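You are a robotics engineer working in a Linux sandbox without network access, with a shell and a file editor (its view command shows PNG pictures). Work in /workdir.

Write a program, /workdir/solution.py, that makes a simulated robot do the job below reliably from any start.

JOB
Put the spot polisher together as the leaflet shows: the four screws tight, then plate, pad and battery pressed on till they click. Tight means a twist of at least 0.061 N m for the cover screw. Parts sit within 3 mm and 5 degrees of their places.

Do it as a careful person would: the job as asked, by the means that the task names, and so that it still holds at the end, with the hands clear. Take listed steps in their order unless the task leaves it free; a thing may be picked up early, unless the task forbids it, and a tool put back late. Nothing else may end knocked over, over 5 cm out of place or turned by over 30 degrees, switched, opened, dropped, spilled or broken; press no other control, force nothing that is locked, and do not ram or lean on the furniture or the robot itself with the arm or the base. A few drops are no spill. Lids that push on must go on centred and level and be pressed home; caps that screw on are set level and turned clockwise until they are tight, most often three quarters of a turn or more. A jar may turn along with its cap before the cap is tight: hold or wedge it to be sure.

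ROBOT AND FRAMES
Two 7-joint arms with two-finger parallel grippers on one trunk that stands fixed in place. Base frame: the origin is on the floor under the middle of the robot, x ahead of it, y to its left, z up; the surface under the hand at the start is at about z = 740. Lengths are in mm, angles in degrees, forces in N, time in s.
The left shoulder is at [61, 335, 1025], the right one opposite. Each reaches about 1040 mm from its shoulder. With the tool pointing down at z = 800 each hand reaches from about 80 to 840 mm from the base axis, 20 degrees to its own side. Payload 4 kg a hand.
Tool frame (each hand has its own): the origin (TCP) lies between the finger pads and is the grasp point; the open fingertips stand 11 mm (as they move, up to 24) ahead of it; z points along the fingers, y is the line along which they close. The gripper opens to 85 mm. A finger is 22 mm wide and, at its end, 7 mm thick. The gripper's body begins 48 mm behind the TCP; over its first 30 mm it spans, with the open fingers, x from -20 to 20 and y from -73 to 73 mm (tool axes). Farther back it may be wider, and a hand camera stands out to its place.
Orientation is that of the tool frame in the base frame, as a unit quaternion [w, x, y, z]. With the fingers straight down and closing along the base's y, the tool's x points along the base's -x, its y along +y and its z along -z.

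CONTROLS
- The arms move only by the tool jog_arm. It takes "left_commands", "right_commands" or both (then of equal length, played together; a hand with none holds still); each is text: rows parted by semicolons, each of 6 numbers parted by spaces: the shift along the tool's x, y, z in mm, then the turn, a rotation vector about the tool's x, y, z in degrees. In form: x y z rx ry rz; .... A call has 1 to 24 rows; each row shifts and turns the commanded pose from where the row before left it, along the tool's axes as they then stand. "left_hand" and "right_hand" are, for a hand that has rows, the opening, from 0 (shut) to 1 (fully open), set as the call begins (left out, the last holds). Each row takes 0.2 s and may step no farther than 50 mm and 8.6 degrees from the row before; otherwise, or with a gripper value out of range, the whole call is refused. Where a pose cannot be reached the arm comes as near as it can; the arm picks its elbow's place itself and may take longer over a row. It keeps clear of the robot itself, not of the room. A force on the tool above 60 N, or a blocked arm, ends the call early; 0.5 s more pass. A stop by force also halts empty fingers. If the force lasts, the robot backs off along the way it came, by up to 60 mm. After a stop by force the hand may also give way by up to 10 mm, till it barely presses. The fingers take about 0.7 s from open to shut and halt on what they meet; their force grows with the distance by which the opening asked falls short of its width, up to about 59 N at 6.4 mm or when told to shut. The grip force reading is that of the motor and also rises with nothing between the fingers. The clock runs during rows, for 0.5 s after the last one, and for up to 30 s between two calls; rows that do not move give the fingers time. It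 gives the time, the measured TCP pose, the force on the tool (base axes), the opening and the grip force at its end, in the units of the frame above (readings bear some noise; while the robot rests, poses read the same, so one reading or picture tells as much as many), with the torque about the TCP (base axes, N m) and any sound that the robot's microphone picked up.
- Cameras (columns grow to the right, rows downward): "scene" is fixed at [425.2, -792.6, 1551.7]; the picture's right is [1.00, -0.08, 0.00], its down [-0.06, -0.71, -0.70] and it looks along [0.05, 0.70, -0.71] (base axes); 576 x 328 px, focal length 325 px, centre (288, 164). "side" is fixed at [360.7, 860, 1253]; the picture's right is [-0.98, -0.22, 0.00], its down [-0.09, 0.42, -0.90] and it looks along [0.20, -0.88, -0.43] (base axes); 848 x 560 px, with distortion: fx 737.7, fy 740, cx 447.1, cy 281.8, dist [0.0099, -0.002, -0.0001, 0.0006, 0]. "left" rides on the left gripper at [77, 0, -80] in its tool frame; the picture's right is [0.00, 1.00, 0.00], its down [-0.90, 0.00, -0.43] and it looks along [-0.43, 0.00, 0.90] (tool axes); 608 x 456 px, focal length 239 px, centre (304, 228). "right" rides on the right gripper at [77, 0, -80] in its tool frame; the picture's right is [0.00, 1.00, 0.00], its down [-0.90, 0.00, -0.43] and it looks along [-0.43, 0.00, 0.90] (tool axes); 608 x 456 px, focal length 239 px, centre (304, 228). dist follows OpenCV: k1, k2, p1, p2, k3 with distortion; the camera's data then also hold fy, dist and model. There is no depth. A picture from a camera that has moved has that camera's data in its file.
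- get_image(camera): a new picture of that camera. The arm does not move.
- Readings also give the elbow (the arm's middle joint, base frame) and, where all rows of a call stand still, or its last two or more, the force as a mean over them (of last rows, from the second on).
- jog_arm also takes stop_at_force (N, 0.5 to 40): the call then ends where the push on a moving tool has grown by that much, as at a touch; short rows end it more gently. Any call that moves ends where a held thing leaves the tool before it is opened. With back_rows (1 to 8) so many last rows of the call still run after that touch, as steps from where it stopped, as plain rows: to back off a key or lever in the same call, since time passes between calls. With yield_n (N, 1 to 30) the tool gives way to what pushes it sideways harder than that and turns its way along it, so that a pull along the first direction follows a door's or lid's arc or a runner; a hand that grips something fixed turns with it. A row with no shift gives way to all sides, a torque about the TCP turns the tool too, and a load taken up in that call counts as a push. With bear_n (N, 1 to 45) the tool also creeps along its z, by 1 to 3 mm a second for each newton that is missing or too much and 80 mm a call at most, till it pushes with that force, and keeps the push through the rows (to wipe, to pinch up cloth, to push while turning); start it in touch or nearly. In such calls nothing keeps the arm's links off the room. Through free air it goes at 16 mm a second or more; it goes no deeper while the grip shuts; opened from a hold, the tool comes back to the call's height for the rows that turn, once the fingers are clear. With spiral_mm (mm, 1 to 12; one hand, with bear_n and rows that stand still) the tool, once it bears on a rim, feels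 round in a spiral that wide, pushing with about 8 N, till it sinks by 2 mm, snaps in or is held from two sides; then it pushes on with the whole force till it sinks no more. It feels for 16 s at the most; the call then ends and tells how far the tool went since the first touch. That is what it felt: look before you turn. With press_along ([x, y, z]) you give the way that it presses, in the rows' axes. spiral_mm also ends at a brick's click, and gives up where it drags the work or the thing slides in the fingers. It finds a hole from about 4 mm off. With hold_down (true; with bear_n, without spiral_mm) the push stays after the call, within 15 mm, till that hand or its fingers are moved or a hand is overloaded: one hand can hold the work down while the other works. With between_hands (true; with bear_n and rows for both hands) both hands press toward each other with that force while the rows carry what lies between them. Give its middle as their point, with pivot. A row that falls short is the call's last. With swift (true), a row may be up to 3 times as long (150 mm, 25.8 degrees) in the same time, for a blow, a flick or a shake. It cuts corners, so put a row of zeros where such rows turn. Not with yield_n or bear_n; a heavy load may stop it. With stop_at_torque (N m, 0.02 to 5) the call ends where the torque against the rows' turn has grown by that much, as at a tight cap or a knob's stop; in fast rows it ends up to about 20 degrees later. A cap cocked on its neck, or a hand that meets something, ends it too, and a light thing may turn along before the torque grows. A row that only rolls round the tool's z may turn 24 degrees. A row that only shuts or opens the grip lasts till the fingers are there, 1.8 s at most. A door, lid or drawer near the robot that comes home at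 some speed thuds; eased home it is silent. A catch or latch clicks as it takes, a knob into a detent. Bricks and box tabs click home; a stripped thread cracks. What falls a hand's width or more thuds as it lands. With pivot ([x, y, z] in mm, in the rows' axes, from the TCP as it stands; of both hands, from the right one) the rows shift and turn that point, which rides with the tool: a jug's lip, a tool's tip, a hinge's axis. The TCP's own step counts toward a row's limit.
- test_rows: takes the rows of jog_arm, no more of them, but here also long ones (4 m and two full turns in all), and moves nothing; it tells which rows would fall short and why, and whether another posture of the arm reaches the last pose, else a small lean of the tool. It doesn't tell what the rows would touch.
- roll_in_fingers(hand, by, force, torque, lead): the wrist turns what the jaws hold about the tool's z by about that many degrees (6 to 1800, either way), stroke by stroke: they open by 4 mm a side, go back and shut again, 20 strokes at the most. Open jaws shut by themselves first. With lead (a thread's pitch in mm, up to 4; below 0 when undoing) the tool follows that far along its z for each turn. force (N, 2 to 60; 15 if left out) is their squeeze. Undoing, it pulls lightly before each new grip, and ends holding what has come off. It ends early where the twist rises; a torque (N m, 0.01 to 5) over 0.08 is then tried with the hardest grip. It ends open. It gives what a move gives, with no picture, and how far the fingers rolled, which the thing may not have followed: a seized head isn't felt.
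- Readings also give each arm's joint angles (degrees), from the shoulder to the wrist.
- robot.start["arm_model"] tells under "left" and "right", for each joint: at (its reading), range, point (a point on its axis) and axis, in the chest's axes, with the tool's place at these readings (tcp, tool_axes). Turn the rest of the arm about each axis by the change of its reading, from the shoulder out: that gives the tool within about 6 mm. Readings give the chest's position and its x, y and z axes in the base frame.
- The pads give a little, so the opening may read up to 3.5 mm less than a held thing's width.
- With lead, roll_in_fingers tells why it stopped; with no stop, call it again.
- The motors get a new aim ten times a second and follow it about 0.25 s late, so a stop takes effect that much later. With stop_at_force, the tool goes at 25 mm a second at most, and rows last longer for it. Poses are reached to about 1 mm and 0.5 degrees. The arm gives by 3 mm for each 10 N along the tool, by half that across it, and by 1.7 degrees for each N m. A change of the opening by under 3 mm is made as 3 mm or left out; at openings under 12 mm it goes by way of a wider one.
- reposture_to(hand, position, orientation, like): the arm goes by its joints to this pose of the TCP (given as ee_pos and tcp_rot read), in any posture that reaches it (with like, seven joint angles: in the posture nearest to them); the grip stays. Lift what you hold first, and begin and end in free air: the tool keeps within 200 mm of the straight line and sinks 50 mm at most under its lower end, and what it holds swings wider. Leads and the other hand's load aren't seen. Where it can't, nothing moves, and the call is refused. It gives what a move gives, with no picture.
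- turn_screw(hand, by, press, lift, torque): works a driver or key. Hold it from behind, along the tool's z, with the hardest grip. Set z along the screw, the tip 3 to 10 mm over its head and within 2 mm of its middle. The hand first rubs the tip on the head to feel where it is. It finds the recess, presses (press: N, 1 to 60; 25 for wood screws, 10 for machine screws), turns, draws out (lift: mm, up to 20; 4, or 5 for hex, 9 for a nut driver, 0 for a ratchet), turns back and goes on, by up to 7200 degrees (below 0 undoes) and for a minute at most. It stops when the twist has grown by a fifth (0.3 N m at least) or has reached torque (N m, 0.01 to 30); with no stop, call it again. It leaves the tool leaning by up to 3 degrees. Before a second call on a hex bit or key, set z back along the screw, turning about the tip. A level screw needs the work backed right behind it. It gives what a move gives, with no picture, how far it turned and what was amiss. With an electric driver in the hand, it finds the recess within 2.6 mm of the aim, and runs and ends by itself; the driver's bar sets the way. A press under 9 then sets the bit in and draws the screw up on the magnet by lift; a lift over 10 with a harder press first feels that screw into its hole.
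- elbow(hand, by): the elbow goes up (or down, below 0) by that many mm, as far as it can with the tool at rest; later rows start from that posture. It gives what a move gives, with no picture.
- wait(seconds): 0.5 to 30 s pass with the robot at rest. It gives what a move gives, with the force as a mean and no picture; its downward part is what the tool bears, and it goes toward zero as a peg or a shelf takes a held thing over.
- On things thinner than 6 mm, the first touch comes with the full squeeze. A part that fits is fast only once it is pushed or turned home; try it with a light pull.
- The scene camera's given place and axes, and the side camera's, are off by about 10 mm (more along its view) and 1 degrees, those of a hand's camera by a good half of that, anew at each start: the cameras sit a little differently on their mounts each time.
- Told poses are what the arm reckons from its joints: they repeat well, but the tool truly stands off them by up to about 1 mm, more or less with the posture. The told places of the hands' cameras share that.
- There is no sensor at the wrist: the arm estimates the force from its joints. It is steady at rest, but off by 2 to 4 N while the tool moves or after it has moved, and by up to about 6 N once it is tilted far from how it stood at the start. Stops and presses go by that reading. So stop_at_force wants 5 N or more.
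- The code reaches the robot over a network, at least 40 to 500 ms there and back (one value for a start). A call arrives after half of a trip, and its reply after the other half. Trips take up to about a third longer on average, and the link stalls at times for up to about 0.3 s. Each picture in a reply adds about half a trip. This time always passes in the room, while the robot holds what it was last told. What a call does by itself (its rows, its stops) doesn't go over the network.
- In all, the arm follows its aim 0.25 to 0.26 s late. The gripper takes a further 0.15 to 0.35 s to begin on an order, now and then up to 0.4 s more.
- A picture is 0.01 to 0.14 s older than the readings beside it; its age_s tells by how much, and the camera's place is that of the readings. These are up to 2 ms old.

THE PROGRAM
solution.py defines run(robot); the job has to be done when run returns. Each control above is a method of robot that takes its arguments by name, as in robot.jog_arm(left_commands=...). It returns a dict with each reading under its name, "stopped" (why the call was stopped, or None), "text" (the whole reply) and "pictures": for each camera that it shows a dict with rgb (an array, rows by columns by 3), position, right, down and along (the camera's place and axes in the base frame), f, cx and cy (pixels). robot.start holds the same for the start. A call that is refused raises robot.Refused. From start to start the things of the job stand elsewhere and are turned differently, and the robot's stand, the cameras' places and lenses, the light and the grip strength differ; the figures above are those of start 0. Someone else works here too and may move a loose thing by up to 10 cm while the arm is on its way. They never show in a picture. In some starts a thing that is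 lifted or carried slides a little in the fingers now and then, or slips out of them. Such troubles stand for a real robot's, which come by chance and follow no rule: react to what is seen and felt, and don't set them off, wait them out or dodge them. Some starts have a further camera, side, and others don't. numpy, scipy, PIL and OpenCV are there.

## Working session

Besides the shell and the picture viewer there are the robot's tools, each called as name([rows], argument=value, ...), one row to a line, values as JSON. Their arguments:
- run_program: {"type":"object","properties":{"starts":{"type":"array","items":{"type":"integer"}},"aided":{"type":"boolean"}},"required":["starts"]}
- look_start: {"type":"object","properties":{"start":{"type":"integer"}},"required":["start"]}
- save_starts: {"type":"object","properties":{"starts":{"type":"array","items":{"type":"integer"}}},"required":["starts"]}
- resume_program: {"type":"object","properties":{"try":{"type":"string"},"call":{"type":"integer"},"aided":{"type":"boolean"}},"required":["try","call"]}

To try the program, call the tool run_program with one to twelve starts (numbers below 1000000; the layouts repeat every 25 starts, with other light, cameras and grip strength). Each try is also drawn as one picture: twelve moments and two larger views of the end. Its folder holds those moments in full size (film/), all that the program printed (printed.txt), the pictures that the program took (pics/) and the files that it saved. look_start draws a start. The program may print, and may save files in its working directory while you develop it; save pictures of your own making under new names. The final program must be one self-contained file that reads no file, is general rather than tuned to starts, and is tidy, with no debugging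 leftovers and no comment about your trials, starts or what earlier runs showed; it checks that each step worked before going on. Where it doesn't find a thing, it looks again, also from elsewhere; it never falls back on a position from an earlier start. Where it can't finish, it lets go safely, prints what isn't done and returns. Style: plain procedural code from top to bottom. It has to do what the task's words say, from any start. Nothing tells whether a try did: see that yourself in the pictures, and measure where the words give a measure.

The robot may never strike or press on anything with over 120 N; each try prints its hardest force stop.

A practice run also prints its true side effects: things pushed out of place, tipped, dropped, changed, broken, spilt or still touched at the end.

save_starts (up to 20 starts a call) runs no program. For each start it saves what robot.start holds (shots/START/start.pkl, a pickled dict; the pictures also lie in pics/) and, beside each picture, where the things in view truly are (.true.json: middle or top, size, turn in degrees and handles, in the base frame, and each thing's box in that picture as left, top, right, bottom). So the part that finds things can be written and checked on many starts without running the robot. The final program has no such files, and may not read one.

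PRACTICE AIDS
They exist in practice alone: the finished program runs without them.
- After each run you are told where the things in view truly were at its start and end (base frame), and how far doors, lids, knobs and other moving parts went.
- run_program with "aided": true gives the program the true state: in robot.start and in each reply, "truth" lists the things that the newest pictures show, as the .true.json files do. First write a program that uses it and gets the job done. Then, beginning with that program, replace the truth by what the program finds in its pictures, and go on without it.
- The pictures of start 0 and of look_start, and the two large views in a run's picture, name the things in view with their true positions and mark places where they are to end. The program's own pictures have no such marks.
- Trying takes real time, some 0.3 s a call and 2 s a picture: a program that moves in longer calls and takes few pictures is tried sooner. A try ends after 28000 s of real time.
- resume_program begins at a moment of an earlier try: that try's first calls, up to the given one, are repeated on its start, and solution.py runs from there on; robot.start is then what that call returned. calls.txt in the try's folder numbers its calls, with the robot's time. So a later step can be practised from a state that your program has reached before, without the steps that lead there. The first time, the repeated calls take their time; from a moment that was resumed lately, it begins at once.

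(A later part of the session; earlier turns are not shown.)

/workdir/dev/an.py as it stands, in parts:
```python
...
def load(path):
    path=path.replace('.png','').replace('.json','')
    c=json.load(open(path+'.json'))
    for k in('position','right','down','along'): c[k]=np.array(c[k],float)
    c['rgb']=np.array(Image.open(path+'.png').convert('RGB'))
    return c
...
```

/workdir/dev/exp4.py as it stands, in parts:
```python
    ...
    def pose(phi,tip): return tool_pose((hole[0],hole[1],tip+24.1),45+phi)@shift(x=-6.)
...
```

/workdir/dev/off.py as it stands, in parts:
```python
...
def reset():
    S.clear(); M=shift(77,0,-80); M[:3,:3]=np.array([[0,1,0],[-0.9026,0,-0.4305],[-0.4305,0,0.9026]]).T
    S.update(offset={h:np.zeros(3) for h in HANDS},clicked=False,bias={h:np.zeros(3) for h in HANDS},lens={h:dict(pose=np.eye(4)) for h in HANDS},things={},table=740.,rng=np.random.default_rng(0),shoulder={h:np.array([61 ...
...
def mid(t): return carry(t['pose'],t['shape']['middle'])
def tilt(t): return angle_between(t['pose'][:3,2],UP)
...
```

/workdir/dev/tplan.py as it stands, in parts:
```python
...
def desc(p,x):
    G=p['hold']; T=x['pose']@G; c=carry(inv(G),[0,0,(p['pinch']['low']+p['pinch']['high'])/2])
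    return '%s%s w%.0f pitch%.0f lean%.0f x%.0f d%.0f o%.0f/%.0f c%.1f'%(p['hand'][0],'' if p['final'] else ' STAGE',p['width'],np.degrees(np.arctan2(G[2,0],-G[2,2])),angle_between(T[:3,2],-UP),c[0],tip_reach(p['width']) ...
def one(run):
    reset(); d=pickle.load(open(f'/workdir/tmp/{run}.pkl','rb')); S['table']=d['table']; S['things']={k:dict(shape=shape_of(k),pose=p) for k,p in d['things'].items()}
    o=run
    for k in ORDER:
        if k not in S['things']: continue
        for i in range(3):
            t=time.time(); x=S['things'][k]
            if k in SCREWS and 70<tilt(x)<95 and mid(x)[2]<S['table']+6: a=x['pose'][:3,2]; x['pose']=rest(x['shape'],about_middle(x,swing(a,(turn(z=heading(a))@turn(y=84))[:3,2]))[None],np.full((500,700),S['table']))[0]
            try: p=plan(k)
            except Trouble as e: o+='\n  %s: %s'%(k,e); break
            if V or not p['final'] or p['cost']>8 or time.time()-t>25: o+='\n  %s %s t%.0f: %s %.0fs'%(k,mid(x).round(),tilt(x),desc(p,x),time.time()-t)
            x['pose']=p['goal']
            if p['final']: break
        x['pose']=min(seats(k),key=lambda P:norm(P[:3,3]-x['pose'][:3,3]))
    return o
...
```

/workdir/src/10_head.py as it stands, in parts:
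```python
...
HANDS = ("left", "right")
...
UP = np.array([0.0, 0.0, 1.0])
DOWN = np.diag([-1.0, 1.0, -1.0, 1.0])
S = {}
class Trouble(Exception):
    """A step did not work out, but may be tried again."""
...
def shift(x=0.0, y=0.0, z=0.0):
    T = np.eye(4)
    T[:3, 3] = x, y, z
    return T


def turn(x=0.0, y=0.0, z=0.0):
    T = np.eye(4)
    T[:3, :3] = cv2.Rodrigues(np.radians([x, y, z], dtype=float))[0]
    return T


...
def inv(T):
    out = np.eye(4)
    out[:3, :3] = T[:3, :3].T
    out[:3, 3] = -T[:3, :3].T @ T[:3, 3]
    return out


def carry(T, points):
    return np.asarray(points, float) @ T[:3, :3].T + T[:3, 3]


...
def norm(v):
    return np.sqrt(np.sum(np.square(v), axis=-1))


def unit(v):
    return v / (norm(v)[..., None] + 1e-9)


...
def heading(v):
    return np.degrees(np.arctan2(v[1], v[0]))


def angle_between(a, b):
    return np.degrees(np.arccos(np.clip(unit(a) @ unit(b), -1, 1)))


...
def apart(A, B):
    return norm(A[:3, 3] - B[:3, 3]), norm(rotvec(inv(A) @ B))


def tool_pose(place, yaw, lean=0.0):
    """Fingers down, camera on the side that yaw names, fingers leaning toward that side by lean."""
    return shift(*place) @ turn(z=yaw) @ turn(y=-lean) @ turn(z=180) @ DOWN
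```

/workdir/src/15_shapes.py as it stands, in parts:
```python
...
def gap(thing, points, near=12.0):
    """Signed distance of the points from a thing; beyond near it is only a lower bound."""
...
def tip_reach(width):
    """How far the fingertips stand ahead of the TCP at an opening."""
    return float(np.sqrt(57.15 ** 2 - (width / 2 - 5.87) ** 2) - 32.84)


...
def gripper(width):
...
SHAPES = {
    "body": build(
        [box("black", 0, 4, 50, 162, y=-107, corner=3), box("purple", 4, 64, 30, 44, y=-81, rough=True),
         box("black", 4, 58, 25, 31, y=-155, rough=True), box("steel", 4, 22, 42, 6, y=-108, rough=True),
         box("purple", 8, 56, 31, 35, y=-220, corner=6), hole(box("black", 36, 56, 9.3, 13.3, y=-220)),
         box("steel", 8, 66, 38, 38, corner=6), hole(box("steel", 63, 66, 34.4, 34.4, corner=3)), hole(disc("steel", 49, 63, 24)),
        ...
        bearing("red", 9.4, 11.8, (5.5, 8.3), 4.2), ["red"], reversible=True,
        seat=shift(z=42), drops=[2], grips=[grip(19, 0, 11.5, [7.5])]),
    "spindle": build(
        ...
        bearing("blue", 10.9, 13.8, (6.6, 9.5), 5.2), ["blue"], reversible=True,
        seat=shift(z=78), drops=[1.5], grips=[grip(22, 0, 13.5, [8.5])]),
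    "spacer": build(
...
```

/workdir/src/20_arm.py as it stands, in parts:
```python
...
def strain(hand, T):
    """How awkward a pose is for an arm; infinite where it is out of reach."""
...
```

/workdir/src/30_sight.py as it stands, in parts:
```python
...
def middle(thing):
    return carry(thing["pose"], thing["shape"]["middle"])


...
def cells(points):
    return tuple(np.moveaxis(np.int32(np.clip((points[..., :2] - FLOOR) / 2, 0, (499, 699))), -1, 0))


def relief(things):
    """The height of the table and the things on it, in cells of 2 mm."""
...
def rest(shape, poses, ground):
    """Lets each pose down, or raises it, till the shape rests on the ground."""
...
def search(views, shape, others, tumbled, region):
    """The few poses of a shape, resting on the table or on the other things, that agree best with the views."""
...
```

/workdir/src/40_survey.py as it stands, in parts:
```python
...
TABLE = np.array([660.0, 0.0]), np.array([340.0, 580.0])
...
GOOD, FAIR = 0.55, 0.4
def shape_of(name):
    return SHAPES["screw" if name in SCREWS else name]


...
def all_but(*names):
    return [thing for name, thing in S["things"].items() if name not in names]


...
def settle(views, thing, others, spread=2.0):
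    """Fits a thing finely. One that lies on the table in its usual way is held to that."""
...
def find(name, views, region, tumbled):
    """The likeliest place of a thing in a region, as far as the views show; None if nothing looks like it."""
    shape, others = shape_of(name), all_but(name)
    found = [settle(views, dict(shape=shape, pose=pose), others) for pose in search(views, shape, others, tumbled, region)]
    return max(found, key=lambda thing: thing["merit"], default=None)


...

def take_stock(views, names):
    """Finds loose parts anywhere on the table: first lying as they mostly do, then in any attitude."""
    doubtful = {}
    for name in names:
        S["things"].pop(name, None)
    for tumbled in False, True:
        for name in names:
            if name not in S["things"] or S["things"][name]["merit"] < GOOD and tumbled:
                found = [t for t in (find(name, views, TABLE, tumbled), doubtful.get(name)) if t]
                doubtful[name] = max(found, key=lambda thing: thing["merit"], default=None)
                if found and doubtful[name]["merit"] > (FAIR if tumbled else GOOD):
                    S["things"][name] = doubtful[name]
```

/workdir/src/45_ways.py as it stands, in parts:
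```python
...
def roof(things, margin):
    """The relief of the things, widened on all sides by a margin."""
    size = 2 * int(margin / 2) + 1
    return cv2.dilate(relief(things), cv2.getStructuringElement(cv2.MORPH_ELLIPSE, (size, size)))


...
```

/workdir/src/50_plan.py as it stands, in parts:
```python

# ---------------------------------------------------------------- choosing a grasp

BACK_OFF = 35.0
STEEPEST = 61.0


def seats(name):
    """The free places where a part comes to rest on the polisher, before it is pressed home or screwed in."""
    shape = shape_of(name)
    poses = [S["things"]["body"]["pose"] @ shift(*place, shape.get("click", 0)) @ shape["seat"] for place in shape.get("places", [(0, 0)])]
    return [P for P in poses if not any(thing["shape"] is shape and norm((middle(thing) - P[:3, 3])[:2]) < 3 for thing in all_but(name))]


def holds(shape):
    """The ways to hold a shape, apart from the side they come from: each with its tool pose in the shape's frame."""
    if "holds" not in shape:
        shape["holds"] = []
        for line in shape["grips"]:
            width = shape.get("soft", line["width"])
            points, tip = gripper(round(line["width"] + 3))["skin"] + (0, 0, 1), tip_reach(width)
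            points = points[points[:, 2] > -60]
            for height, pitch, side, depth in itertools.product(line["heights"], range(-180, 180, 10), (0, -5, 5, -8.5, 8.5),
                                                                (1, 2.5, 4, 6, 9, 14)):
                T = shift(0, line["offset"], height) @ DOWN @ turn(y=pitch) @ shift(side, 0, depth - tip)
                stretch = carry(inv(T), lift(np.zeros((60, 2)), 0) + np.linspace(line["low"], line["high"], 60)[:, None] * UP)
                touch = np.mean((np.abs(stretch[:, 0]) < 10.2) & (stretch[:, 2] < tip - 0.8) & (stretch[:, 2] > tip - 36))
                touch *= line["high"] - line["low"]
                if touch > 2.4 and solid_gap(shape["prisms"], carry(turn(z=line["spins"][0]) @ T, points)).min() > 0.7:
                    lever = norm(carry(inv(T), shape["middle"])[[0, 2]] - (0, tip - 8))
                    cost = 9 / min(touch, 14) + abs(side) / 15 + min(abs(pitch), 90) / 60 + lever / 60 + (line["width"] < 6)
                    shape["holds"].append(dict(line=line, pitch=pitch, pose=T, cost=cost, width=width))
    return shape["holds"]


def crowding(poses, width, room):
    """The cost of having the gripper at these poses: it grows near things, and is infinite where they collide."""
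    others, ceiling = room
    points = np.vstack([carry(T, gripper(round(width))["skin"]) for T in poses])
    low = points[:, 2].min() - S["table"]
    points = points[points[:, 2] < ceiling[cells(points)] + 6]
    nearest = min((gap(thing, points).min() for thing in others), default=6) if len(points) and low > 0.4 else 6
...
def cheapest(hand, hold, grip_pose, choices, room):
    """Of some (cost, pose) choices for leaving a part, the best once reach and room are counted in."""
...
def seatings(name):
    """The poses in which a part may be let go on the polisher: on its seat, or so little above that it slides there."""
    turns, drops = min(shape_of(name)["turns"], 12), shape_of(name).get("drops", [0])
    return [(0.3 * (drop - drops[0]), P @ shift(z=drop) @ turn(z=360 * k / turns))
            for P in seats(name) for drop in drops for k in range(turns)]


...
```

```bash
cd /workdir; cat > tmp/p2.py <<'E'
exec(open('/workdir/dev/off.py').read())
reset(); sh=SHAPES['screw']
HS=[h for h in holds(sh) if h['line']['width']>6 and abs(h['pitch']) in (30,40) and abs(carry(inv(h['pose']),[0,0,20.5])[0]-8.5*np.sign(h['pitch']))<.1 and abs(tip_reach(8.5)-carry(inv(h['pose']),[0,0,20.5])[2]-2.5)<.1]
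print([h['pitch'] for h in HS])
for H in (580,40),(630,190),(630,-60),(580,190),(580,-60):
    S['things']=dict(body=dict(shape=SHAPES['body'],pose=shift(*H,740)))
    for k,d in (('key stand',[0,-390]),('block',[130,-350])): S['things'][k]=dict(shape=SHAPES[k],pose=shift(*np.add(H,d),740))
    for k in ('spindle','cover'): S['things'][k]=dict(shape=SHAPES[k],pose=seats(k)[0])
    all4=seats('screw 1'); o=str(H)
    for i in range(4):
        for n,j in zip(SCREWS[1:],[j for j in range(4) if j!=i]): S['things'][n]=dict(shape=sh,pose=all4[j])
        room=(all_but(), roof(all_but(), 8)); o+='\n   %s'%(SCREW_PLACES[i],)
        for q in HANDS: o+='  '+q[0]+' '+' '.join('%4.1f'%cheapest(q,h,h['pose'],seatings('screw 1'),room)['cost'] for h in HS)
    print(o)
E
python3 tmp/p2.py
```

```text
[-40, -30, 30, 40]
(580, 40)
   (27, 27)  l  1.8  0.8  1.2  2.3  r  inf  inf  inf  inf
   (-27, 27)  l  2.1  1.0  1.3  2.6  r  1.9  0.9  1.1  2.2
   (-27, -27)  l  1.8  0.9  1.2  2.3  r  2.2  1.0  1.2  2.6
   (27, -27)  l  inf  2.0  2.3  inf  r  1.8  0.9  1.1  2.2
(630, 190)
   (27, 27)  l  2.0  0.9  1.2  2.4  r  inf  inf  inf  inf
   (-27, 27)  l  2.0  0.9  1.2  2.5  r  2.2  1.2  0.9  2.1
   (-27, -27)  l  1.9  0.9  1.2  2.4  r  2.1  1.1  0.8  2.2
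   (27, -27)  l  2.5  1.1  1.5  2.9  r  2.1  1.2  1.0  2.1
(630, -60)
   (27, 27)  l  2.1  1.0  1.0  2.3  r  inf  2.1  2.4  inf
   (-27, 27)  l  2.1  1.0  1.0  2.4  r  1.8  0.8  1.1  2.2
   (-27, -27)  l  1.9  0.9  1.0  2.1  r  2.1  1.0  1.2  2.5
   (27, -27)  l  inf  inf  inf  inf  r  2.0  1.0  1.1  2.4
(580, 190)
   (27, 27)  l  1.8  0.8  1.3  2.4  r  inf  inf  inf  inf
   (-27, 27)  l  2.0  1.0  1.4  2.6  r  2.1  1.1  1.0  2.2
   (-27, -27)  l  1.9  0.9  1.3  2.5  r  2.2  1.1  1.0  2.3
   (27, -27)  l  1.9  0.9  1.4  2.5  r  2.1  1.1  1.0  2.2
(580, -60)
   (27, 27)  l  1.9  0.9  1.1  2.2  r  inf  2.0  2.4  inf
   (-27, 27)  l  2.2  1.1  1.2  2.5  r  1.8  0.8  1.2  2.3
   (-27, -27)  l  1.9  0.9  1.1  2.2  r  2.1  1.0  1.3  2.6
   (27, -27)  l  inf  inf  inf  inf  r  1.8  0.9  1.2  2.3
```

```bash
cd /workdir; cat > tmp/p3.py <<'E'
exec(open('/workdir/dev/off.py').read())
ims=[]
for st,k in (0,'screw 4'),(4,'screw 2'),(5,'screw 4'),(7,'screw 3'),(9,'screw 2'),(9,'screw 4'),(22,'screw 2'),(14,'screw 2'):
    reset(); d=pickle.load(open(f'/workdir/tmp/008_start{st}.pkl','rb')); S['table']=d['table']; S['things']={n:dict(shape=shape_of(n),pose=p) for n,p in d['things'].items()}
    x=S['things'][k]; c=mid(x); print(st,k,c,tilt(x).round(),heading(x['pose'][:3,2]).round(),'H',S['things']['body']['pose'][:2,3])
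    g=relief(all_but())-S['table']; i,j=cells(c); w=45
    im=np.uint8(np.clip(np.sqrt(np.maximum(g[i-w:i+w,j-w:j+w],0))*25,0,255))[::-1,::-1]
    ims.append(Image.fromarray(cv2.applyColorMap(im,cv2.COLORMAP_VIRIDIS)[...,::-1]).resize((270,270),0))
M=Image.new('RGB',(1100,550))
for n,im in enumerate(ims): M.paste(im,(n%4*275,n//4*275))
M.save('tmp/a.png')
E
python3 tmp/p3.py
```

```text
0 screw 4 [ 663.91 -353.26  744.24] 85.0 -119.0 H [579.84  40.  ]
4 screw 2 [ 639.   -309.18  744.13] 86.0 -96.0 H [580.66  38.7 ]
5 screw 4 [611.52 -25.29 752.21] 72.0 70.0 H [580.13  89.62]
7 screw 3 [ 766.78 -319.17  743.36] 85.0 -122.0 H [579.79 139.47]
9 screw 2 [808.44 -77.55 744.55] 80.0 -112.0 H [631.01 189.64]
9 screw 4 [ 744.54 -253.59  744.99] 90.0 154.0 H [631.01 189.64]
22 screw 2 [ 810.54 -272.99  744.31] 86.0 -93.0 H [580.86  39.64]
14 screw 2 [ 661.31 -264.38  743.67] 84.0 -35.0 H [581.01  40.04]
```

View /workdir/tmp/a.png

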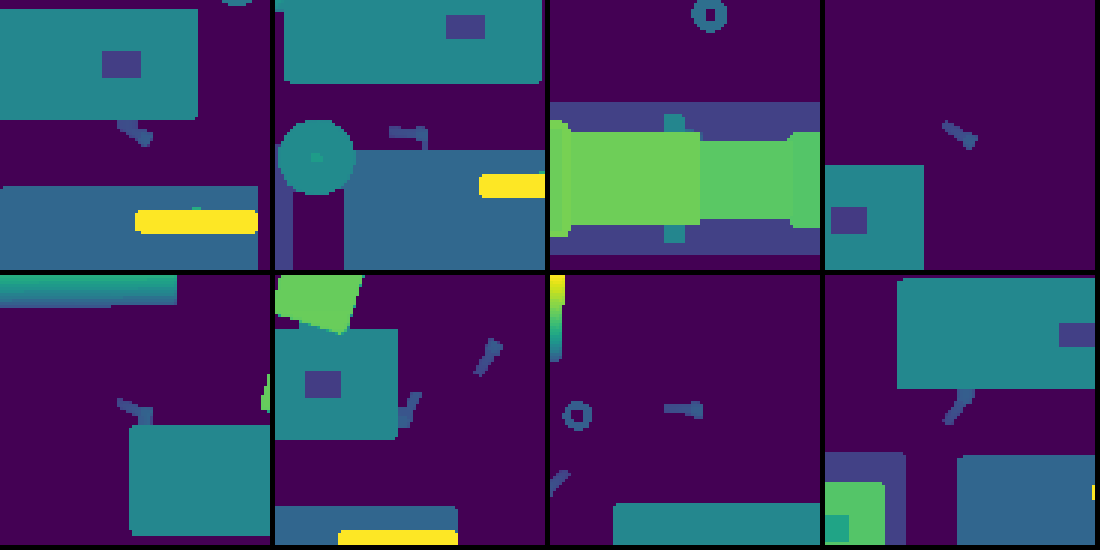

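```bash
cd /workdir; python3 - <<'E'
p='src/15_shapes.py'; s=open(p).read()
s=s.replace('drops=[2],','drops=[2, 3.5],').replace('drops=[1.5],','drops=[1.5, 3],')
open(p,'w').write(s)
open('src/50_plan.py','w').write('''

# ---------------------------------------------------------------- choosing a grasp

BACK_OFF = 35.0
STEEPEST = 61.0
SPINS = {spin: turn(z=spin) for spin in range(-360, 360, 15)}


def seats(name):
    """The free places where a part comes to rest on the polisher, before it is pressed home or screwed in."""
    shape = shape_of(name)
    poses = [S["things"]["body"]["pose"] @ shift(*place, shape.get("click", 0)) @ shape["seat"] for place in shape.get("places", [(0, 0)])]
    return [P for P in poses if not any(thing["shape"] is shape and norm((middle(thing) - P[:3, 3])[:2]) < 3 for thing in all_but(name))]


def holds(shape):
    """The ways to hold a shape, apart from the side they come from: each with its tool pose in the shape's frame."""
    if "holds" not in shape:
        shape["holds"] = []
        for line in shape["grips"]:
            width = shape.get("soft", line["width"])
            points, tip = gripper(round(line["width"] + 3))["skin"] + (0, 0, 1), tip_reach(width)
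            points = points[points[:, 2] > -60]
            for height, pitch, side, depth in itertools.product(line["heights"], range(-180, 180, 10), (0, -5, 5, -8.5, 8.5),
                                                                (1, 2.5, 4, 6, 9, 14)):
                T = shift(0, line["offset"], height) @ DOWN @ turn(y=pitch) @ shift(side, 0, depth - tip)
                stretch = carry(inv(T), np.linspace(line["low"], line["high"], 60)[:, None] * UP)
                touch = np.mean((np.abs(stretch[:, 0]) < 10.2) & (stretch[:, 2] < tip - 0.8) & (stretch[:, 2] > tip - 36))
                touch *= line["high"] - line["low"]
                if touch > 2.4 and gap(dict(shape=shape, pose=inv(SPINS[line["spins"][0]] @ T)), points, 1).min() > 0.7:
                    lever = norm(carry(inv(T), shape["middle"])[[0, 2]] - (0, tip - 8))
                    cost = 9 / min(touch, 14) + abs(side) / 15 + min(abs(pitch), 90) / 60 + lever / 60 + (line["width"] < 6)
                    shape["holds"].append(dict(pose=T, cost=cost, spins=line["spins"], span=line["width"], width=width))
    return shape["holds"]


def clamps(thing):
    """Rough holds across a thing from any side; they serve only to bring it into the open."""
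    skin, found = carry(thing["pose"], thing["shape"]["skin"]), []
    for yaw, lean, side in itertools.product(range(0, 360, 15), (0, 20, 40), (0, -4, 4, -8, 8)):
        T = tool_pose(middle(thing), yaw, lean)
        across = carry(inv(T), skin)[:, 1]
        span = np.ptp(across)
        if span < 74:
            T = T @ shift(side, across.min() + span / 2, 3 + span / 8 - tip_reach(span))
            T[2, 3] += max(0, S["table"] + 1.2 - carry(T, gripper(round(span))["skin"])[:, 2].min())
            ends = [carry(inv(T), skin[np.abs(across - end) < 0.4].mean(axis=0)) for end in (across.min(), across.max())]
            if all(abs(x) < 10 and z < tip_reach(span) - 0.5 for x, _, z in ends):
                found.append(dict(pose=inv(thing["pose"]) @ T, cost=6 + angle_between(ends[1] - ends[0], np.eye(3)[1]) / 20,
                                  spins=[0], span=span, width=thing["shape"].get("soft", span), rough=True))
    return found


def crowding(poses, width, room):
    """The cost of having the gripper at these poses: it grows near things, and is infinite where they collide."""
    others, ceiling = room
    points = np.vstack([carry(T, gripper(round(width))["skin"]) for T in poses])
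    low = points[:, 2].min() - S["table"]
    points, nearest = points[points[:, 2] < ceiling[cells(points)] + 6], 6.0
    for thing in others:
        if len(points) and low > 0.4 and nearest >= 0.6:
            nearest = min(nearest, gap(thing, points, 6).min())
    return np.inf if low <= 0.4 or nearest < 0.6 else 0.3 / min(low, 3) + 1.5 / nearest - 0.35


def retreat(T):
    """The way by which the open hand comes to a grasp and leaves it."""
    back = T @ shift(z=-BACK_OFF)
    return [T, T @ shift(z=-BACK_OFF / 4), T @ shift(z=-BACK_OFF / 2), back, shift(z=25) @ back, shift(z=60) @ back]


def clearing(T, hold, room, plays):
    """The cost of a grasp at T, coming, lifting and going, and how far to open the fingers for it."""
    widths = [min(85, max(13, hold["span"] + play)) for play in plays]
    if not np.isfinite(crowding([T], widths[-1], room)):
        return np.inf, None
    more, width = min((crowding(retreat(T), w, room) + 4 / (w - hold["span"]), w) for w in widths)
    return more + crowding([shift(z=z) @ T for z in (0, 8, 20, 45)], hold["width"], room), width


def effort(hand, T):
    lean = angle_between(T[:3, 2], -UP)
    if lean > STEEPEST or not np.isfinite(strain(hand, shift(z=50) @ T)):
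        return np.inf
    return strain(hand, T) + (lean / 60) ** 2


def seatings(name, grip_pose):
    """The poses in which a part may be let go on the polisher: on its seat, or so little above that it slides there."""
    turns, drops = min(shape_of(name)["turns"], 12), shape_of(name).get("drops", [0])
    if grip_pose[2, 2] > -np.cos(np.radians(STEEPEST)):
        return []
    return [(0.3 * (drop - drops[0]), P @ shift(z=drop) @ SPINS[360 * k // turns])
            for P in seats(name) for drop in drops for k in range(turns)]


def free_spot(name):
    """A clear place on the table that both hands reach."""
    clear = 2 * cv2.distanceTransform(np.uint8(relief(all_but(name)) < S["table"] + 2), cv2.DIST_L2, 5)
    spots = np.array(list(itertools.product(range(430, 531, 10), range(-200, 201, 10))), float)
    return spots[np.argmax(np.minimum(clear[cells(spots)], 90) - 0.15 * norm(spots - (470, 0)))]


def stagings(name, grip_pose, spot):
    """Poses in which a held part may be set down at the spot, costed by how ill it then lies for the next grasp."""
    shape = shape_of(name)
    handy = unit(np.array([-0.5, np.sign(seats(name)[0][1, 3] - S["things"]["body"]["pose"][1, 3]), 0]))
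    leans = sorted(range(-60, 61, 10), key=lambda lean: abs(
        angle_between((tool_pose((0, 0, 0), 0, lean) @ inv(grip_pose))[:3, 2], UP) - shape["lies"][0]))
    poses = np.array([tool_pose((0, 0, 0), yaw, lean) @ inv(grip_pose) for lean in leans[:4] for yaw in range(0, 360, 30)])
    poses[:, :2, 3] = spot - poses[:, :2, :3] @ shape["middle"]
    poses = rest(shape, poses, np.full((500, 700), S["table"] + 0.5))
    return [(abs(angle_between(P[:3, 2], UP) - shape["lies"][0]) / 10 + 2 * norm(P[:2, 2]) - 2 * P[:3, 2] @ handy, P) for P in poses]


def cheapest(hand, hold, grip_pose, choices, room):
    """Of some (cost, pose) choices for leaving a part, the best once reach and room are counted in."""
    best = dict(cost=np.inf)
    for cost, P in sorted(((cost + effort(hand, P @ grip_pose), P) for cost, P in choices), key=lambda choice: choice[0]):
        if cost + 0.6 < best["cost"]:
            more, width = clearing(P @ grip_pose, hold, room, (12, 6))
            if cost + more < best["cost"]:
                best = dict(cost=cost + more, goal=P, release=width)
    return best


def best_grasp(name, choices, goals, shunned):
    """The cheapest way to take a part by one of the holds and leave it in one of the poses that goals gives."""
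    thing, room, picks = S["things"][name], (all_but(name), roof(all_but(name), 8)), []
    for hold in choices:
        poses = thing["pose"] @ np.array([SPINS[spin] for spin in hold["spins"]]) @ hold["pose"]
        usable = (poses[:, 2, 2] < -np.cos(np.radians(STEEPEST))) & (np.abs(poses[:, 2, 1]) < 0.66)
        picks += [(hold["cost"] + 4 * T[2, 1] ** 2, hold, spin, T) for spin, T, ok in zip(hold["spins"], poses, usable) if ok]
    best, ends = dict(cost=np.inf), {}
    for first, hold, spin, T in sorted(picks, key=lambda pick: pick[0]):
        if first + 1.2 > best["cost"] or carry(T, gripper(round(hold["width"]))["skin"][::3])[:, 2].min() < S["table"]:
            continue
        cleared, grip_pose = None, SPINS[spin] @ hold["pose"]
        for hand in HANDS:
            key = hand, id(hold), spin * (thing["shape"]["turns"] < 5)
            cost = first + effort(hand, T) + sum(2 for h, pose in shunned if h == hand and apart(pose, T)[1] < 25)
            if cost + 0.5 + ends.get(key, dict(cost=0.7))["cost"] >= best["cost"]:
                continue
            more, width = cleared = cleared or clearing(T, hold, room, (20, 12, 6))
            if key not in ends and cost + more + 0.7 < best["cost"]:
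                ends[key] = cheapest(hand, hold, grip_pose, goals(name, grip_pose), room)
            if key in ends and cost + more + ends[key]["cost"] < best["cost"]:
                best = dict(hold, **ends[key], name=name, hand=hand, hold=grip_pose, opening=width) | dict(cost=cost + more + ends[key]["cost"])
    return best


def plan(name, shunned=()):
    """The best way to take a part to its seat, or failing that to a place where it can be taken better."""
    thing = S["things"][name]
    if thing["shape"]["turns"] > 4 and tilt(thing) > 8:
        thing["pose"] = thing["pose"] @ turn(z=heading(thing["pose"][2]))
    grasp = dict(best_grasp(name, holds(thing["shape"]), seatings, shunned), final=True)
    if grasp["cost"] > 12:
        staged = best_grasp(name, holds(thing["shape"]) + clamps(thing), functools.partial(stagings, spot=free_spot(name)), shunned)
        if staged["cost"] + 7 < grasp["cost"]:
            grasp = dict(staged, final=False)
    if not np.isfinite(grasp["cost"]):
        raise Trouble("there is no way to grasp the %s" % name)
    return grasp
''')
p='dev/tplan.py'; s=open(p).read()
s=s.replace("c=carry(inv(G),[0,0,(p['pinch']['low']+p['pinch']['high'])/2])","c=carry(inv(G),[0,0,20.5] if x['shape'] is SHAPES['screw'] else x['shape']['middle'])").replace("' STAGE',","' CLAMP' if 'rough' in p else ' STAGE',")
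s=s.replace("p['cost']>8 or","p['cost']>9.5 or")
open(p,'w').write(s)
E
cat > tmp/p4.py <<'E'
exec(open('/workdir/dev/off.py').read())
for st in 7,22:
    d=pickle.load(open(f'/workdir/tmp/008_start{st}.pkl','rb')); print(st,[(k,p[:3,3].round()) for k,p in d['things'].items() if 'screw' in k])
E
python3 tmp/p4.py; time python3 dev/tplan.py
```

```text
7 [('screw 1', array([ 593., -361.,  743.])), ('screw 2', array([422.,  19., 742.])), ('screw 3', array([ 773., -309.,  742.])), ('screw 4', array([ 773., -310.,  742.]))]
22 [('screw 1', array([ 768., -195.,  742.])), ('screw 2', array([ 811., -262.,  743.])), ('screw 3', array([742., -25., 742.]))]
008_start0
  screw 2 [ 670. -163.  744.] t84: l w8 pitch-60 lean24 x-5 d1 o14/20 c10.5 1s
  screw 4 [ 664. -353.  744.] t84: r CLAMP w24 pitch67 lean0 x-6 d3 o30/36 c10.0 1s
008_start1
  screw 2 [ 505. -103.  743.] t84: l w8 pitch-60 lean24 x-5 d1 o28/20 c10.1 2s
  screw 4 [ 679. -384.  743.] t84: r STAGE w8 pitch-90 lean6 x0 d1 o28/20 c4.5 1s
008_start4
  screw 1 [ 777. -350.  744.] t84: r STAGE w8 pitch-90 lean6 x0 d1 o28/20 c5.4 1s
  screw 2 [ 639. -309.  744.] t84: r CLAMP w24 pitch-46 lean0 x-9 d3 o44/36 c7.9 1s
008_start5
  spindle [ 452. -354.  757.] t103: l STAGE w10 pitch-70 lean36 x5 d-1 o30/22 c5.9 24s
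  screw 1 [ 799. -303.  744.] t84: r w8 pitch-60 lean24 x-5 d1 o28/20 c11.3 1s
  screw 4: there is no way to grasp the screw 4
008_start6
  screw 3 [ 529. -307.  744.] t84: r STAGE w8 pitch90 lean6 x0 d1 o28/20 c4.8 1s
  screw 4 [ 497. -305.  744.] t84: r STAGE w8 pitch-80 lean4 x0 d2 o28/20 c4.6 1s
  screw 4 [ 470. -120.  744.] t84: l STAGE w8 pitch-80 lean4 x0 d2 o28/20 c4.4 2s
  screw 4 [ 470. -120.  744.] t84: l STAGE w8 pitch-80 lean4 x0 d2 o28/20 c4.4 2s
008_start7
  screw 1 [ 605. -362.  744.] t84: r w8 pitch60 lean24 x5 d1 o20/20 c10.6 1s
  screw 3: there is no way to grasp the screw 3
  screw 4 [ 767. -319.  744.] t84: r w8 pitch40 lean44 x5 d1 o28/20 c10.7 1s
008_start9
  screw 1 [ 778. -306.  744.] t84: r STAGE w8 pitch90 lean6 x0 d1 o28/20 c4.9 1s
  screw 2: there is no way to grasp the screw 2
  screw 4 [ 745. -254.  744.] t84: r CLAMP w23 pitch76 lean0 x12 d3 o43/35 c7.8 1s
  screw 4 [430.  90. 744.] t84: l STAGE w8 pitch-80 lean4 x0 d2 o28/20 c4.4 2s
  screw 4 [430.  90. 744.] t84: r STAGE w8 pitch80 lean4 x0 d2 o28/20 c4.5 2s
008_start14
  screw 2 [ 661. -264.  743.] t84: r STAGE w5 pitch90 lean6 x18 d1 o17/17 c7.3 1s
  screw 4 [ 424. -425.  743.] t84: r STAGE w8 pitch80 lean4 x0 d2 o28/20 c4.5 1s
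  screw 4 [440.   0. 743.] t84: r w8 pitch40 lean44 x5 d1 o28/20 c10.1 1s
008_start17
  spindle [ 861. -106.  754.] t106: r STAGE w10 pitch120 lean31 x-5 d4 o22/22 c13.9 3s
  screw 1 [ 587. -340.  743.] t84: r STAGE w8 pitch90 lean6 x0 d1 o28/20 c5.0 1s
  screw 3 [ 884. -173.  743.] t84: r STAGE w8 pitch120 lean36 x-8 d3 o28/20 c7.1 1s
  screw 4 [ 671. -343.  743.] t84: r STAGE w8 pitch-90 lean6 x0 d1 o28/20 c4.6 1s
  screw 4 [ 510. -110.  743.] t84: l STAGE w8 pitch-80 lean4 x0 d2 o28/20 c4.4 1s
  screw 4 [ 510. -110.  743.] t84: l STAGE w8 pitch-80 lean4 x0 d2 o28/20 c4.4 1s
008_start18
  red bearing [772. 197. 746.] t0: l STAGE w19 pitch10 lean10 x-0 d2 o39/31 c2.2 6s
  screw 1 [ 759. -141.  743.] t84: r STAGE w8 pitch90 lean6 x0 d1 o28/20 c5.0 1s
  screw 2 [ 522. -237.  743.] t84: r STAGE w8 pitch-80 lean4 x0 d2 o28/20 c4.7 1s
  screw 3 [ 521. -163.  743.] t84: r w8 pitch50 lean34 x8 d1 o28/20 c11.1 1s
  screw 4 [ 443. -217.  743.] t84: r w8 pitch40 lean44 x5 d1 o28/20 c10.2 1s
008_start20
  screw 1 [732.  57. 743.] t84: l STAGE w8 pitch-90 lean6 x0 d1 o28/20 c5.4 1s
  screw 4 [ 516. -138.  743.] t84: l STAGE w5 pitch90 lean6 x18 d1 o25/17 c6.9 1s
008_start22
  red bearing [761. 133. 746.] t0: l STAGE w19 pitch10 lean10 x-0 d2 o39/31 c2.3 6s
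  screw 2 [ 811. -273.  744.] t84: r CLAMP w24 pitch-10 lean20 x-9 d4 o44/36 c8.0 1s
real	2m24.280s
user	4m20.389s
sys	0m0.165s
```

```bash
cd /workdir; python3 - <<'E'
p='src/50_plan.py'; s=open(p).read()
s=s.replace('(1, 2.5, 4, 6, 9, 14)):','(1, 2, 3, 4.5, 6.5, 9, 14)):').replace('(stretch[:, 2] < tip - 0.8)','(stretch[:, 2] < tip - 1.2)')
a=s.index('def free_spot('); b=s.index('def cheapest(')
s=s[:a]+'''def elbow_room(name, height):
    """For each cell: how far it is from the nearest other thing that reaches above the height."""
    return 2 * cv2.distanceTransform(np.uint8(relief(all_but(name)) < height), cv2.DIST_L2, 5)


def laid(shape, poses, spot):
    """The poses, moved so that the shape rests on the table at the spot."""
    poses[:, :2, 3] = spot - poses[:, :2, :3] @ shape["middle"]
    return rest(shape, poses, np.full((500, 700), S["table"] + 0.5))


def outlooks(name, ends):
    """Clear spots that both hands reach; for each, by the way the part's axis points, the cost of going on from there."""
    shape, clear, found = shape_of(name), elbow_room(name, S["table"] + 2), []
    for middle_y in -140, 0, 140:
        spots = np.array(list(itertools.product(range(440, 531, 10), range(middle_y - 60, middle_y + 61, 10))), float)
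        spot = spots[np.argmax(np.minimum(clear[cells(spots)], 100) - 0.1 * norm(spots - (470, middle_y)))]
        if clear[cells(spot)] > shape["size"].max() / 2 + 15:
            poses = laid(shape, np.array([SPINS[yaw] @ turn(y=shape["lies"][0]) for yaw in range(0, 360, 30)]), spot)
            costs = [min(15, best_grasp(name, spun(shape, P), holds(shape), seatings, (), ends)["cost"]) + 60 / clear[cells(spot)]
                     for P in poses[:12 if shape["lies"][0] else 1]]
            found.append((spot, np.resize(costs, 12)))
    return found


def stagings(name, grip_pose, spots):
    """Poses in which a held part may be set down, costed by how ill it then lies for the next grasp."""
    shape, found = shape_of(name), []
    amiss = {lean: abs(angle_between((tool_pose((0, 0, 0), 0, lean) @ inv(grip_pose))[:3, 2], UP) - shape["lies"][0])
             for lean in range(-60, 61, 10)}
    for (spot, costs), lean in itertools.product(spots, sorted(amiss, key=amiss.get)[:4]):
        poses = laid(shape, np.array([tool_pose((0, 0, 0), yaw, lean) @ inv(grip_pose) for yaw in range(0, 360, 30)]), spot)
        found += [(amiss[lean] / 10 + costs[round(heading(P[:3, 2]) / 30) % 12] + norm(P[:2, 2]) + P[0, 2], P) for P in poses]
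    return found


'''+s[b:]
a=s.index('def best_grasp(')
s=s[:a]+'''def spun(shape, pose):
    """The pose, with a round shape turned about its own axis so that its x rises as steeply as it can."""
    return pose @ turn(z=heading(pose[2])) if shape["turns"] > 4 and abs(pose[2, 2]) < 0.99 else pose


def best_grasp(name, pose, choices, goals, shunned, ends):
    """The cheapest way to take a part by one of the holds and leave it in one of the poses that goals gives.

    ends keeps what was found out about leaving it."""
    room, picks, best = (all_but(name), roof(all_but(name), 8)), [], dict(cost=np.inf)
    for hold in choices:
        poses = pose @ np.array([SPINS[spin] for spin in hold["spins"]]) @ hold["pose"]
        usable = (poses[:, 2, 2] < -np.cos(np.radians(STEEPEST))) & (np.abs(poses[:, 2, 1]) < 0.66)
        usable &= poses[:, 2, 3] + poses[:, 2, 2] * tip_reach(hold["width"]) - 9.5 * np.abs(poses[:, 2, 0]) > S["table"]
        picks += [(hold["cost"] + 4 * T[2, 1] ** 2, hold, spin, T) for spin, T, ok in zip(hold["spins"], poses, usable) if ok]
    for first, hold, spin, T in sorted(picks, key=lambda pick: pick[0]):
        cleared, grip_pose = None, SPINS[spin] @ hold["pose"]
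        for hand in HANDS if first + 1.2 < best["cost"] else ():
            key = hand, id(hold), spin * (shape_of(name)["turns"] < 5)
            cost = first + effort(hand, T) + sum(2 for h, other in shunned if h == hand and apart(other, T)[1] < 25)
            if cost + 0.5 + ends.get(key, dict(cost=0.7))["cost"] >= best["cost"]:
                continue
            more, width = cleared = cleared or clearing(T, hold, room, (20, 12, 6))
            if key not in ends and cost + more + 0.7 < best["cost"]:
                ends[key] = cheapest(hand, hold, grip_pose, goals(name, grip_pose), room)
            if key in ends and cost + more + ends[key]["cost"] < best["cost"]:
                best = hold | ends[key] | dict(name=name, hand=hand, hold=grip_pose, opening=width, cost=cost + more + ends[key]["cost"])
    return best


def plan(name, shunned):
    """The best way to take a part to its seat, or else to a place where it can be taken better; None if there is none."""
    thing, ends = S["things"][name], {}
    thing["pose"] = spun(thing["shape"], thing["pose"])
    grasp = dict(best_grasp(name, thing["pose"], holds(thing["shape"]), seatings, shunned, ends), final=True)
    if grasp["cost"] > 10:
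        spots = outlooks(name, ends)
        staged = best_grasp(name, thing["pose"], holds(thing["shape"]) + clamps(thing), functools.partial(stagings, spots=spots), shunned, {})
        if staged["cost"] - 3 < grasp["cost"]:
            grasp = dict(staged, final=False)
    return grasp if np.isfinite(grasp["cost"]) else None


def plan_shove(name):
    """A hand, and the poses between which its shut fingers push a hemmed-in part toward more room."""
    thing, room, choices = S["things"][name], (all_but(name), roof(all_but(name), 8)), []
    skin = carry(thing["pose"], thing["shape"]["skin"])
    floor = skin[:, 2].min()
    clear = elbow_room(name, floor + 2.5)
    for bearing in range(0, 360, 15):
        step = SPINS[bearing][:3, 0]
        spare = [clear[cells(skin + length * step)].min() for length in (0, 12, 24, 36)]
        for hand, yaw, lean, side in itertools.product(HANDS, range(0, 360, 30), (0, 15, 30), (0, -6, 6)):
            place = middle(thing) + (((skin - middle(thing)) @ step).min() - 16) * step + side * np.cross(UP, step)
            T = tool_pose((*place[:2], floor + 1.2 + 10 * np.sin(np.radians(lean))), yaw, lean) @ shift(z=-tip_reach(0))
            if min(spare) >= spare[0] - 2:
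                cost = effort(hand, T) + effort(hand, shift(*45 * step) @ T) + abs(side) / 6 + step[0] - min(spare[-1], 30) / 4
                choices.append((cost, hand, T, step))
    for cost, hand, T, step in sorted(choices, key=lambda choice: choice[0]):
        poses = [shift(*length * step + rise * UP) @ T for length in (0, 15, 30, 45) for rise in (0, 30)]
        if np.isfinite(cost) and np.isfinite(crowding(poses, 0, room)) and np.isfinite(crowding(poses[:2], 0, ([thing], roof([thing], 8)))):
            return hand, poses[0], poses[-2]
    raise Trouble("there is no way to get at the %s" % name)
'''
open(p,'w').write(s)
p='dev/tplan.py'; s=open(p).read()
s=s.replace("try: p=plan(k)\n","try:\n                p=plan(k,())\n                if not p:\n                    h,A,B=plan_shove(k); o+='\\n  %s %s SHOVE %s %s lean %.0f %.0fs'%(k,mid(x).round(),h,(B-A)[:2,3],angle_between(A[:3,2],-UP),time.time()-t); x['pose']=shift(*(B-A)[:3,3]*.7)@x['pose']; continue\n")
open(p,'w').write(s)
p='src/40_survey.py'; s=open(p).read()
a=s.index('def take_stock(')
s=s[:a]+'''def take_stock(views, names):
    """Finds loose parts anywhere on the table: first lying as they mostly do, then in any attitude."""
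    for name in names:
        S["things"].pop(name, None)
    for attitudes, enough in ([False], GOOD), ([False, True], FAIR):
        for name in (name for name in names if name not in S["things"]):
            found = max(filter(None, (find(name, views, TABLE, tumbled) for tumbled in attitudes)), key=lambda t: t["merit"], default=None)
            if found and found["merit"] > enough:
                S["things"][name] = found
'''
s=s.replace('''    found = [settle(views, dict(shape=shape, pose=pose), others) for pose in search(views, shape, others, tumbled, region)]
''','''    found = [settle(views, dict(shape=shape, pose=pose), others) for pose in search(views, shape, others, tumbled, region)]
    found = [thing for thing in found if not any(twin["shape"] is shape and norm(middle(twin) - middle(thing)) < 6 for twin in others)]
''')
open(p,'w').write(s)
E
time python3 dev/tplan.py
```

```text
008_start0
  screw 2 [ 670. -163.  744.] t84: r STAGE w8 pitch-80 lean4 x-0 d2 o28/20 c11.8 37s
  screw 4 [ 664. -353.  744.] t84: r CLAMP w24 pitch67 lean0 x-6 d3 o30/36 c17.5 26s
008_start1
  screw 2 [ 505. -103.  743.] t84: l STAGE w8 pitch-80 lean4 x-0 d2 o20/20 c12.0 43s
  screw 4 [ 679. -384.  743.] t84: r STAGE w8 pitch-90 lean6 x0 d2 o28/20 c12.0 30s
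008_start4
  screw 1 [ 777. -350.  744.] t84: r STAGE w8 pitch-90 lean6 x0 d2 o28/20 c12.8 33s
  screw 2 [ 639. -309.  744.] t84: r CLAMP w24 pitch-46 lean0 x-9 d3 o44/36 c14.3 29s
008_start5
  spindle [ 452. -354.  757.] t103: l STAGE w10 pitch-70 lean36 x5 d1 o30/22 c8.6 64s
  screw 1 [ 799. -303.  744.] t84: r STAGE w8 pitch-70 lean14 x-5 d2 o28/20 c12.2 31s
  screw 4: there is no way to get at the screw 4
008_start6
  screw 2 [776.  23. 744.] t84: r w8 pitch-50 lean34 x-8 d2 o20/20 c10.0 1s
  screw 3 [ 529. -307.  744.] t84: r STAGE w8 pitch90 lean6 x0 d2 o28/20 c12.9 35s
  screw 4 [ 497. -305.  744.] t84: r STAGE w8 pitch-80 lean4 x-0 d2 o28/20 c11.3 36s
008_start7
  screw 1 [ 605. -362.  744.] t84: r STAGE w8 pitch60 lean24 x5 d2 o20/20 c13.3 31s
  screw 3 [ 767. -319.  744.] SHOVE right [-38.97 -22.5 ] lean 30 30s
  screw 4 [ 767. -319.  744.] t84: r STAGE w8 pitch-80 lean4 x-0 d2 o28/20 c12.0 29s
008_start9
  screw 1 [ 778. -306.  744.] t84: r STAGE w8 pitch-90 lean6 x0 d2 o28/20 c12.6 31s
  screw 2 [808. -78. 744.] SHOVE right [-11.65  43.47] lean 15 27s
  screw 4 [ 745. -254.  744.] t84: r CLAMP w23 pitch-76 lean0 x-12 d3 o43/35 c14.8 22s
008_start14
  screw 2 [ 661. -264.  743.] t84: r STAGE w5 pitch80 lean4 x26 d5 o17/17 c15.4 28s
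  screw 4 [ 424. -425.  743.] t84: r STAGE w8 pitch-80 lean4 x-0 d2 o28/20 c12.9 34s
008_start17
  spindle [ 861. -106.  754.] t106: r STAGE w10 pitch120 lean31 x-5 d4 o22/22 c16.4 7s
  screw 1 [ 587. -340.  743.] t84: r STAGE w8 pitch-80 lean4 x-0 d2 o28/20 c12.1 37s
  screw 3 [ 884. -173.  743.] t84: r STAGE w8 pitch110 lean26 x-5 d2 o28/20 c15.1 28s
  screw 4 [ 671. -343.  743.] t84: r STAGE w8 pitch-90 lean6 x0 d2 o28/20 c12.0 31s
Still running in the background as job /tmp/bash_jobs.1000/6ba73bceddff (pid 4058).
```

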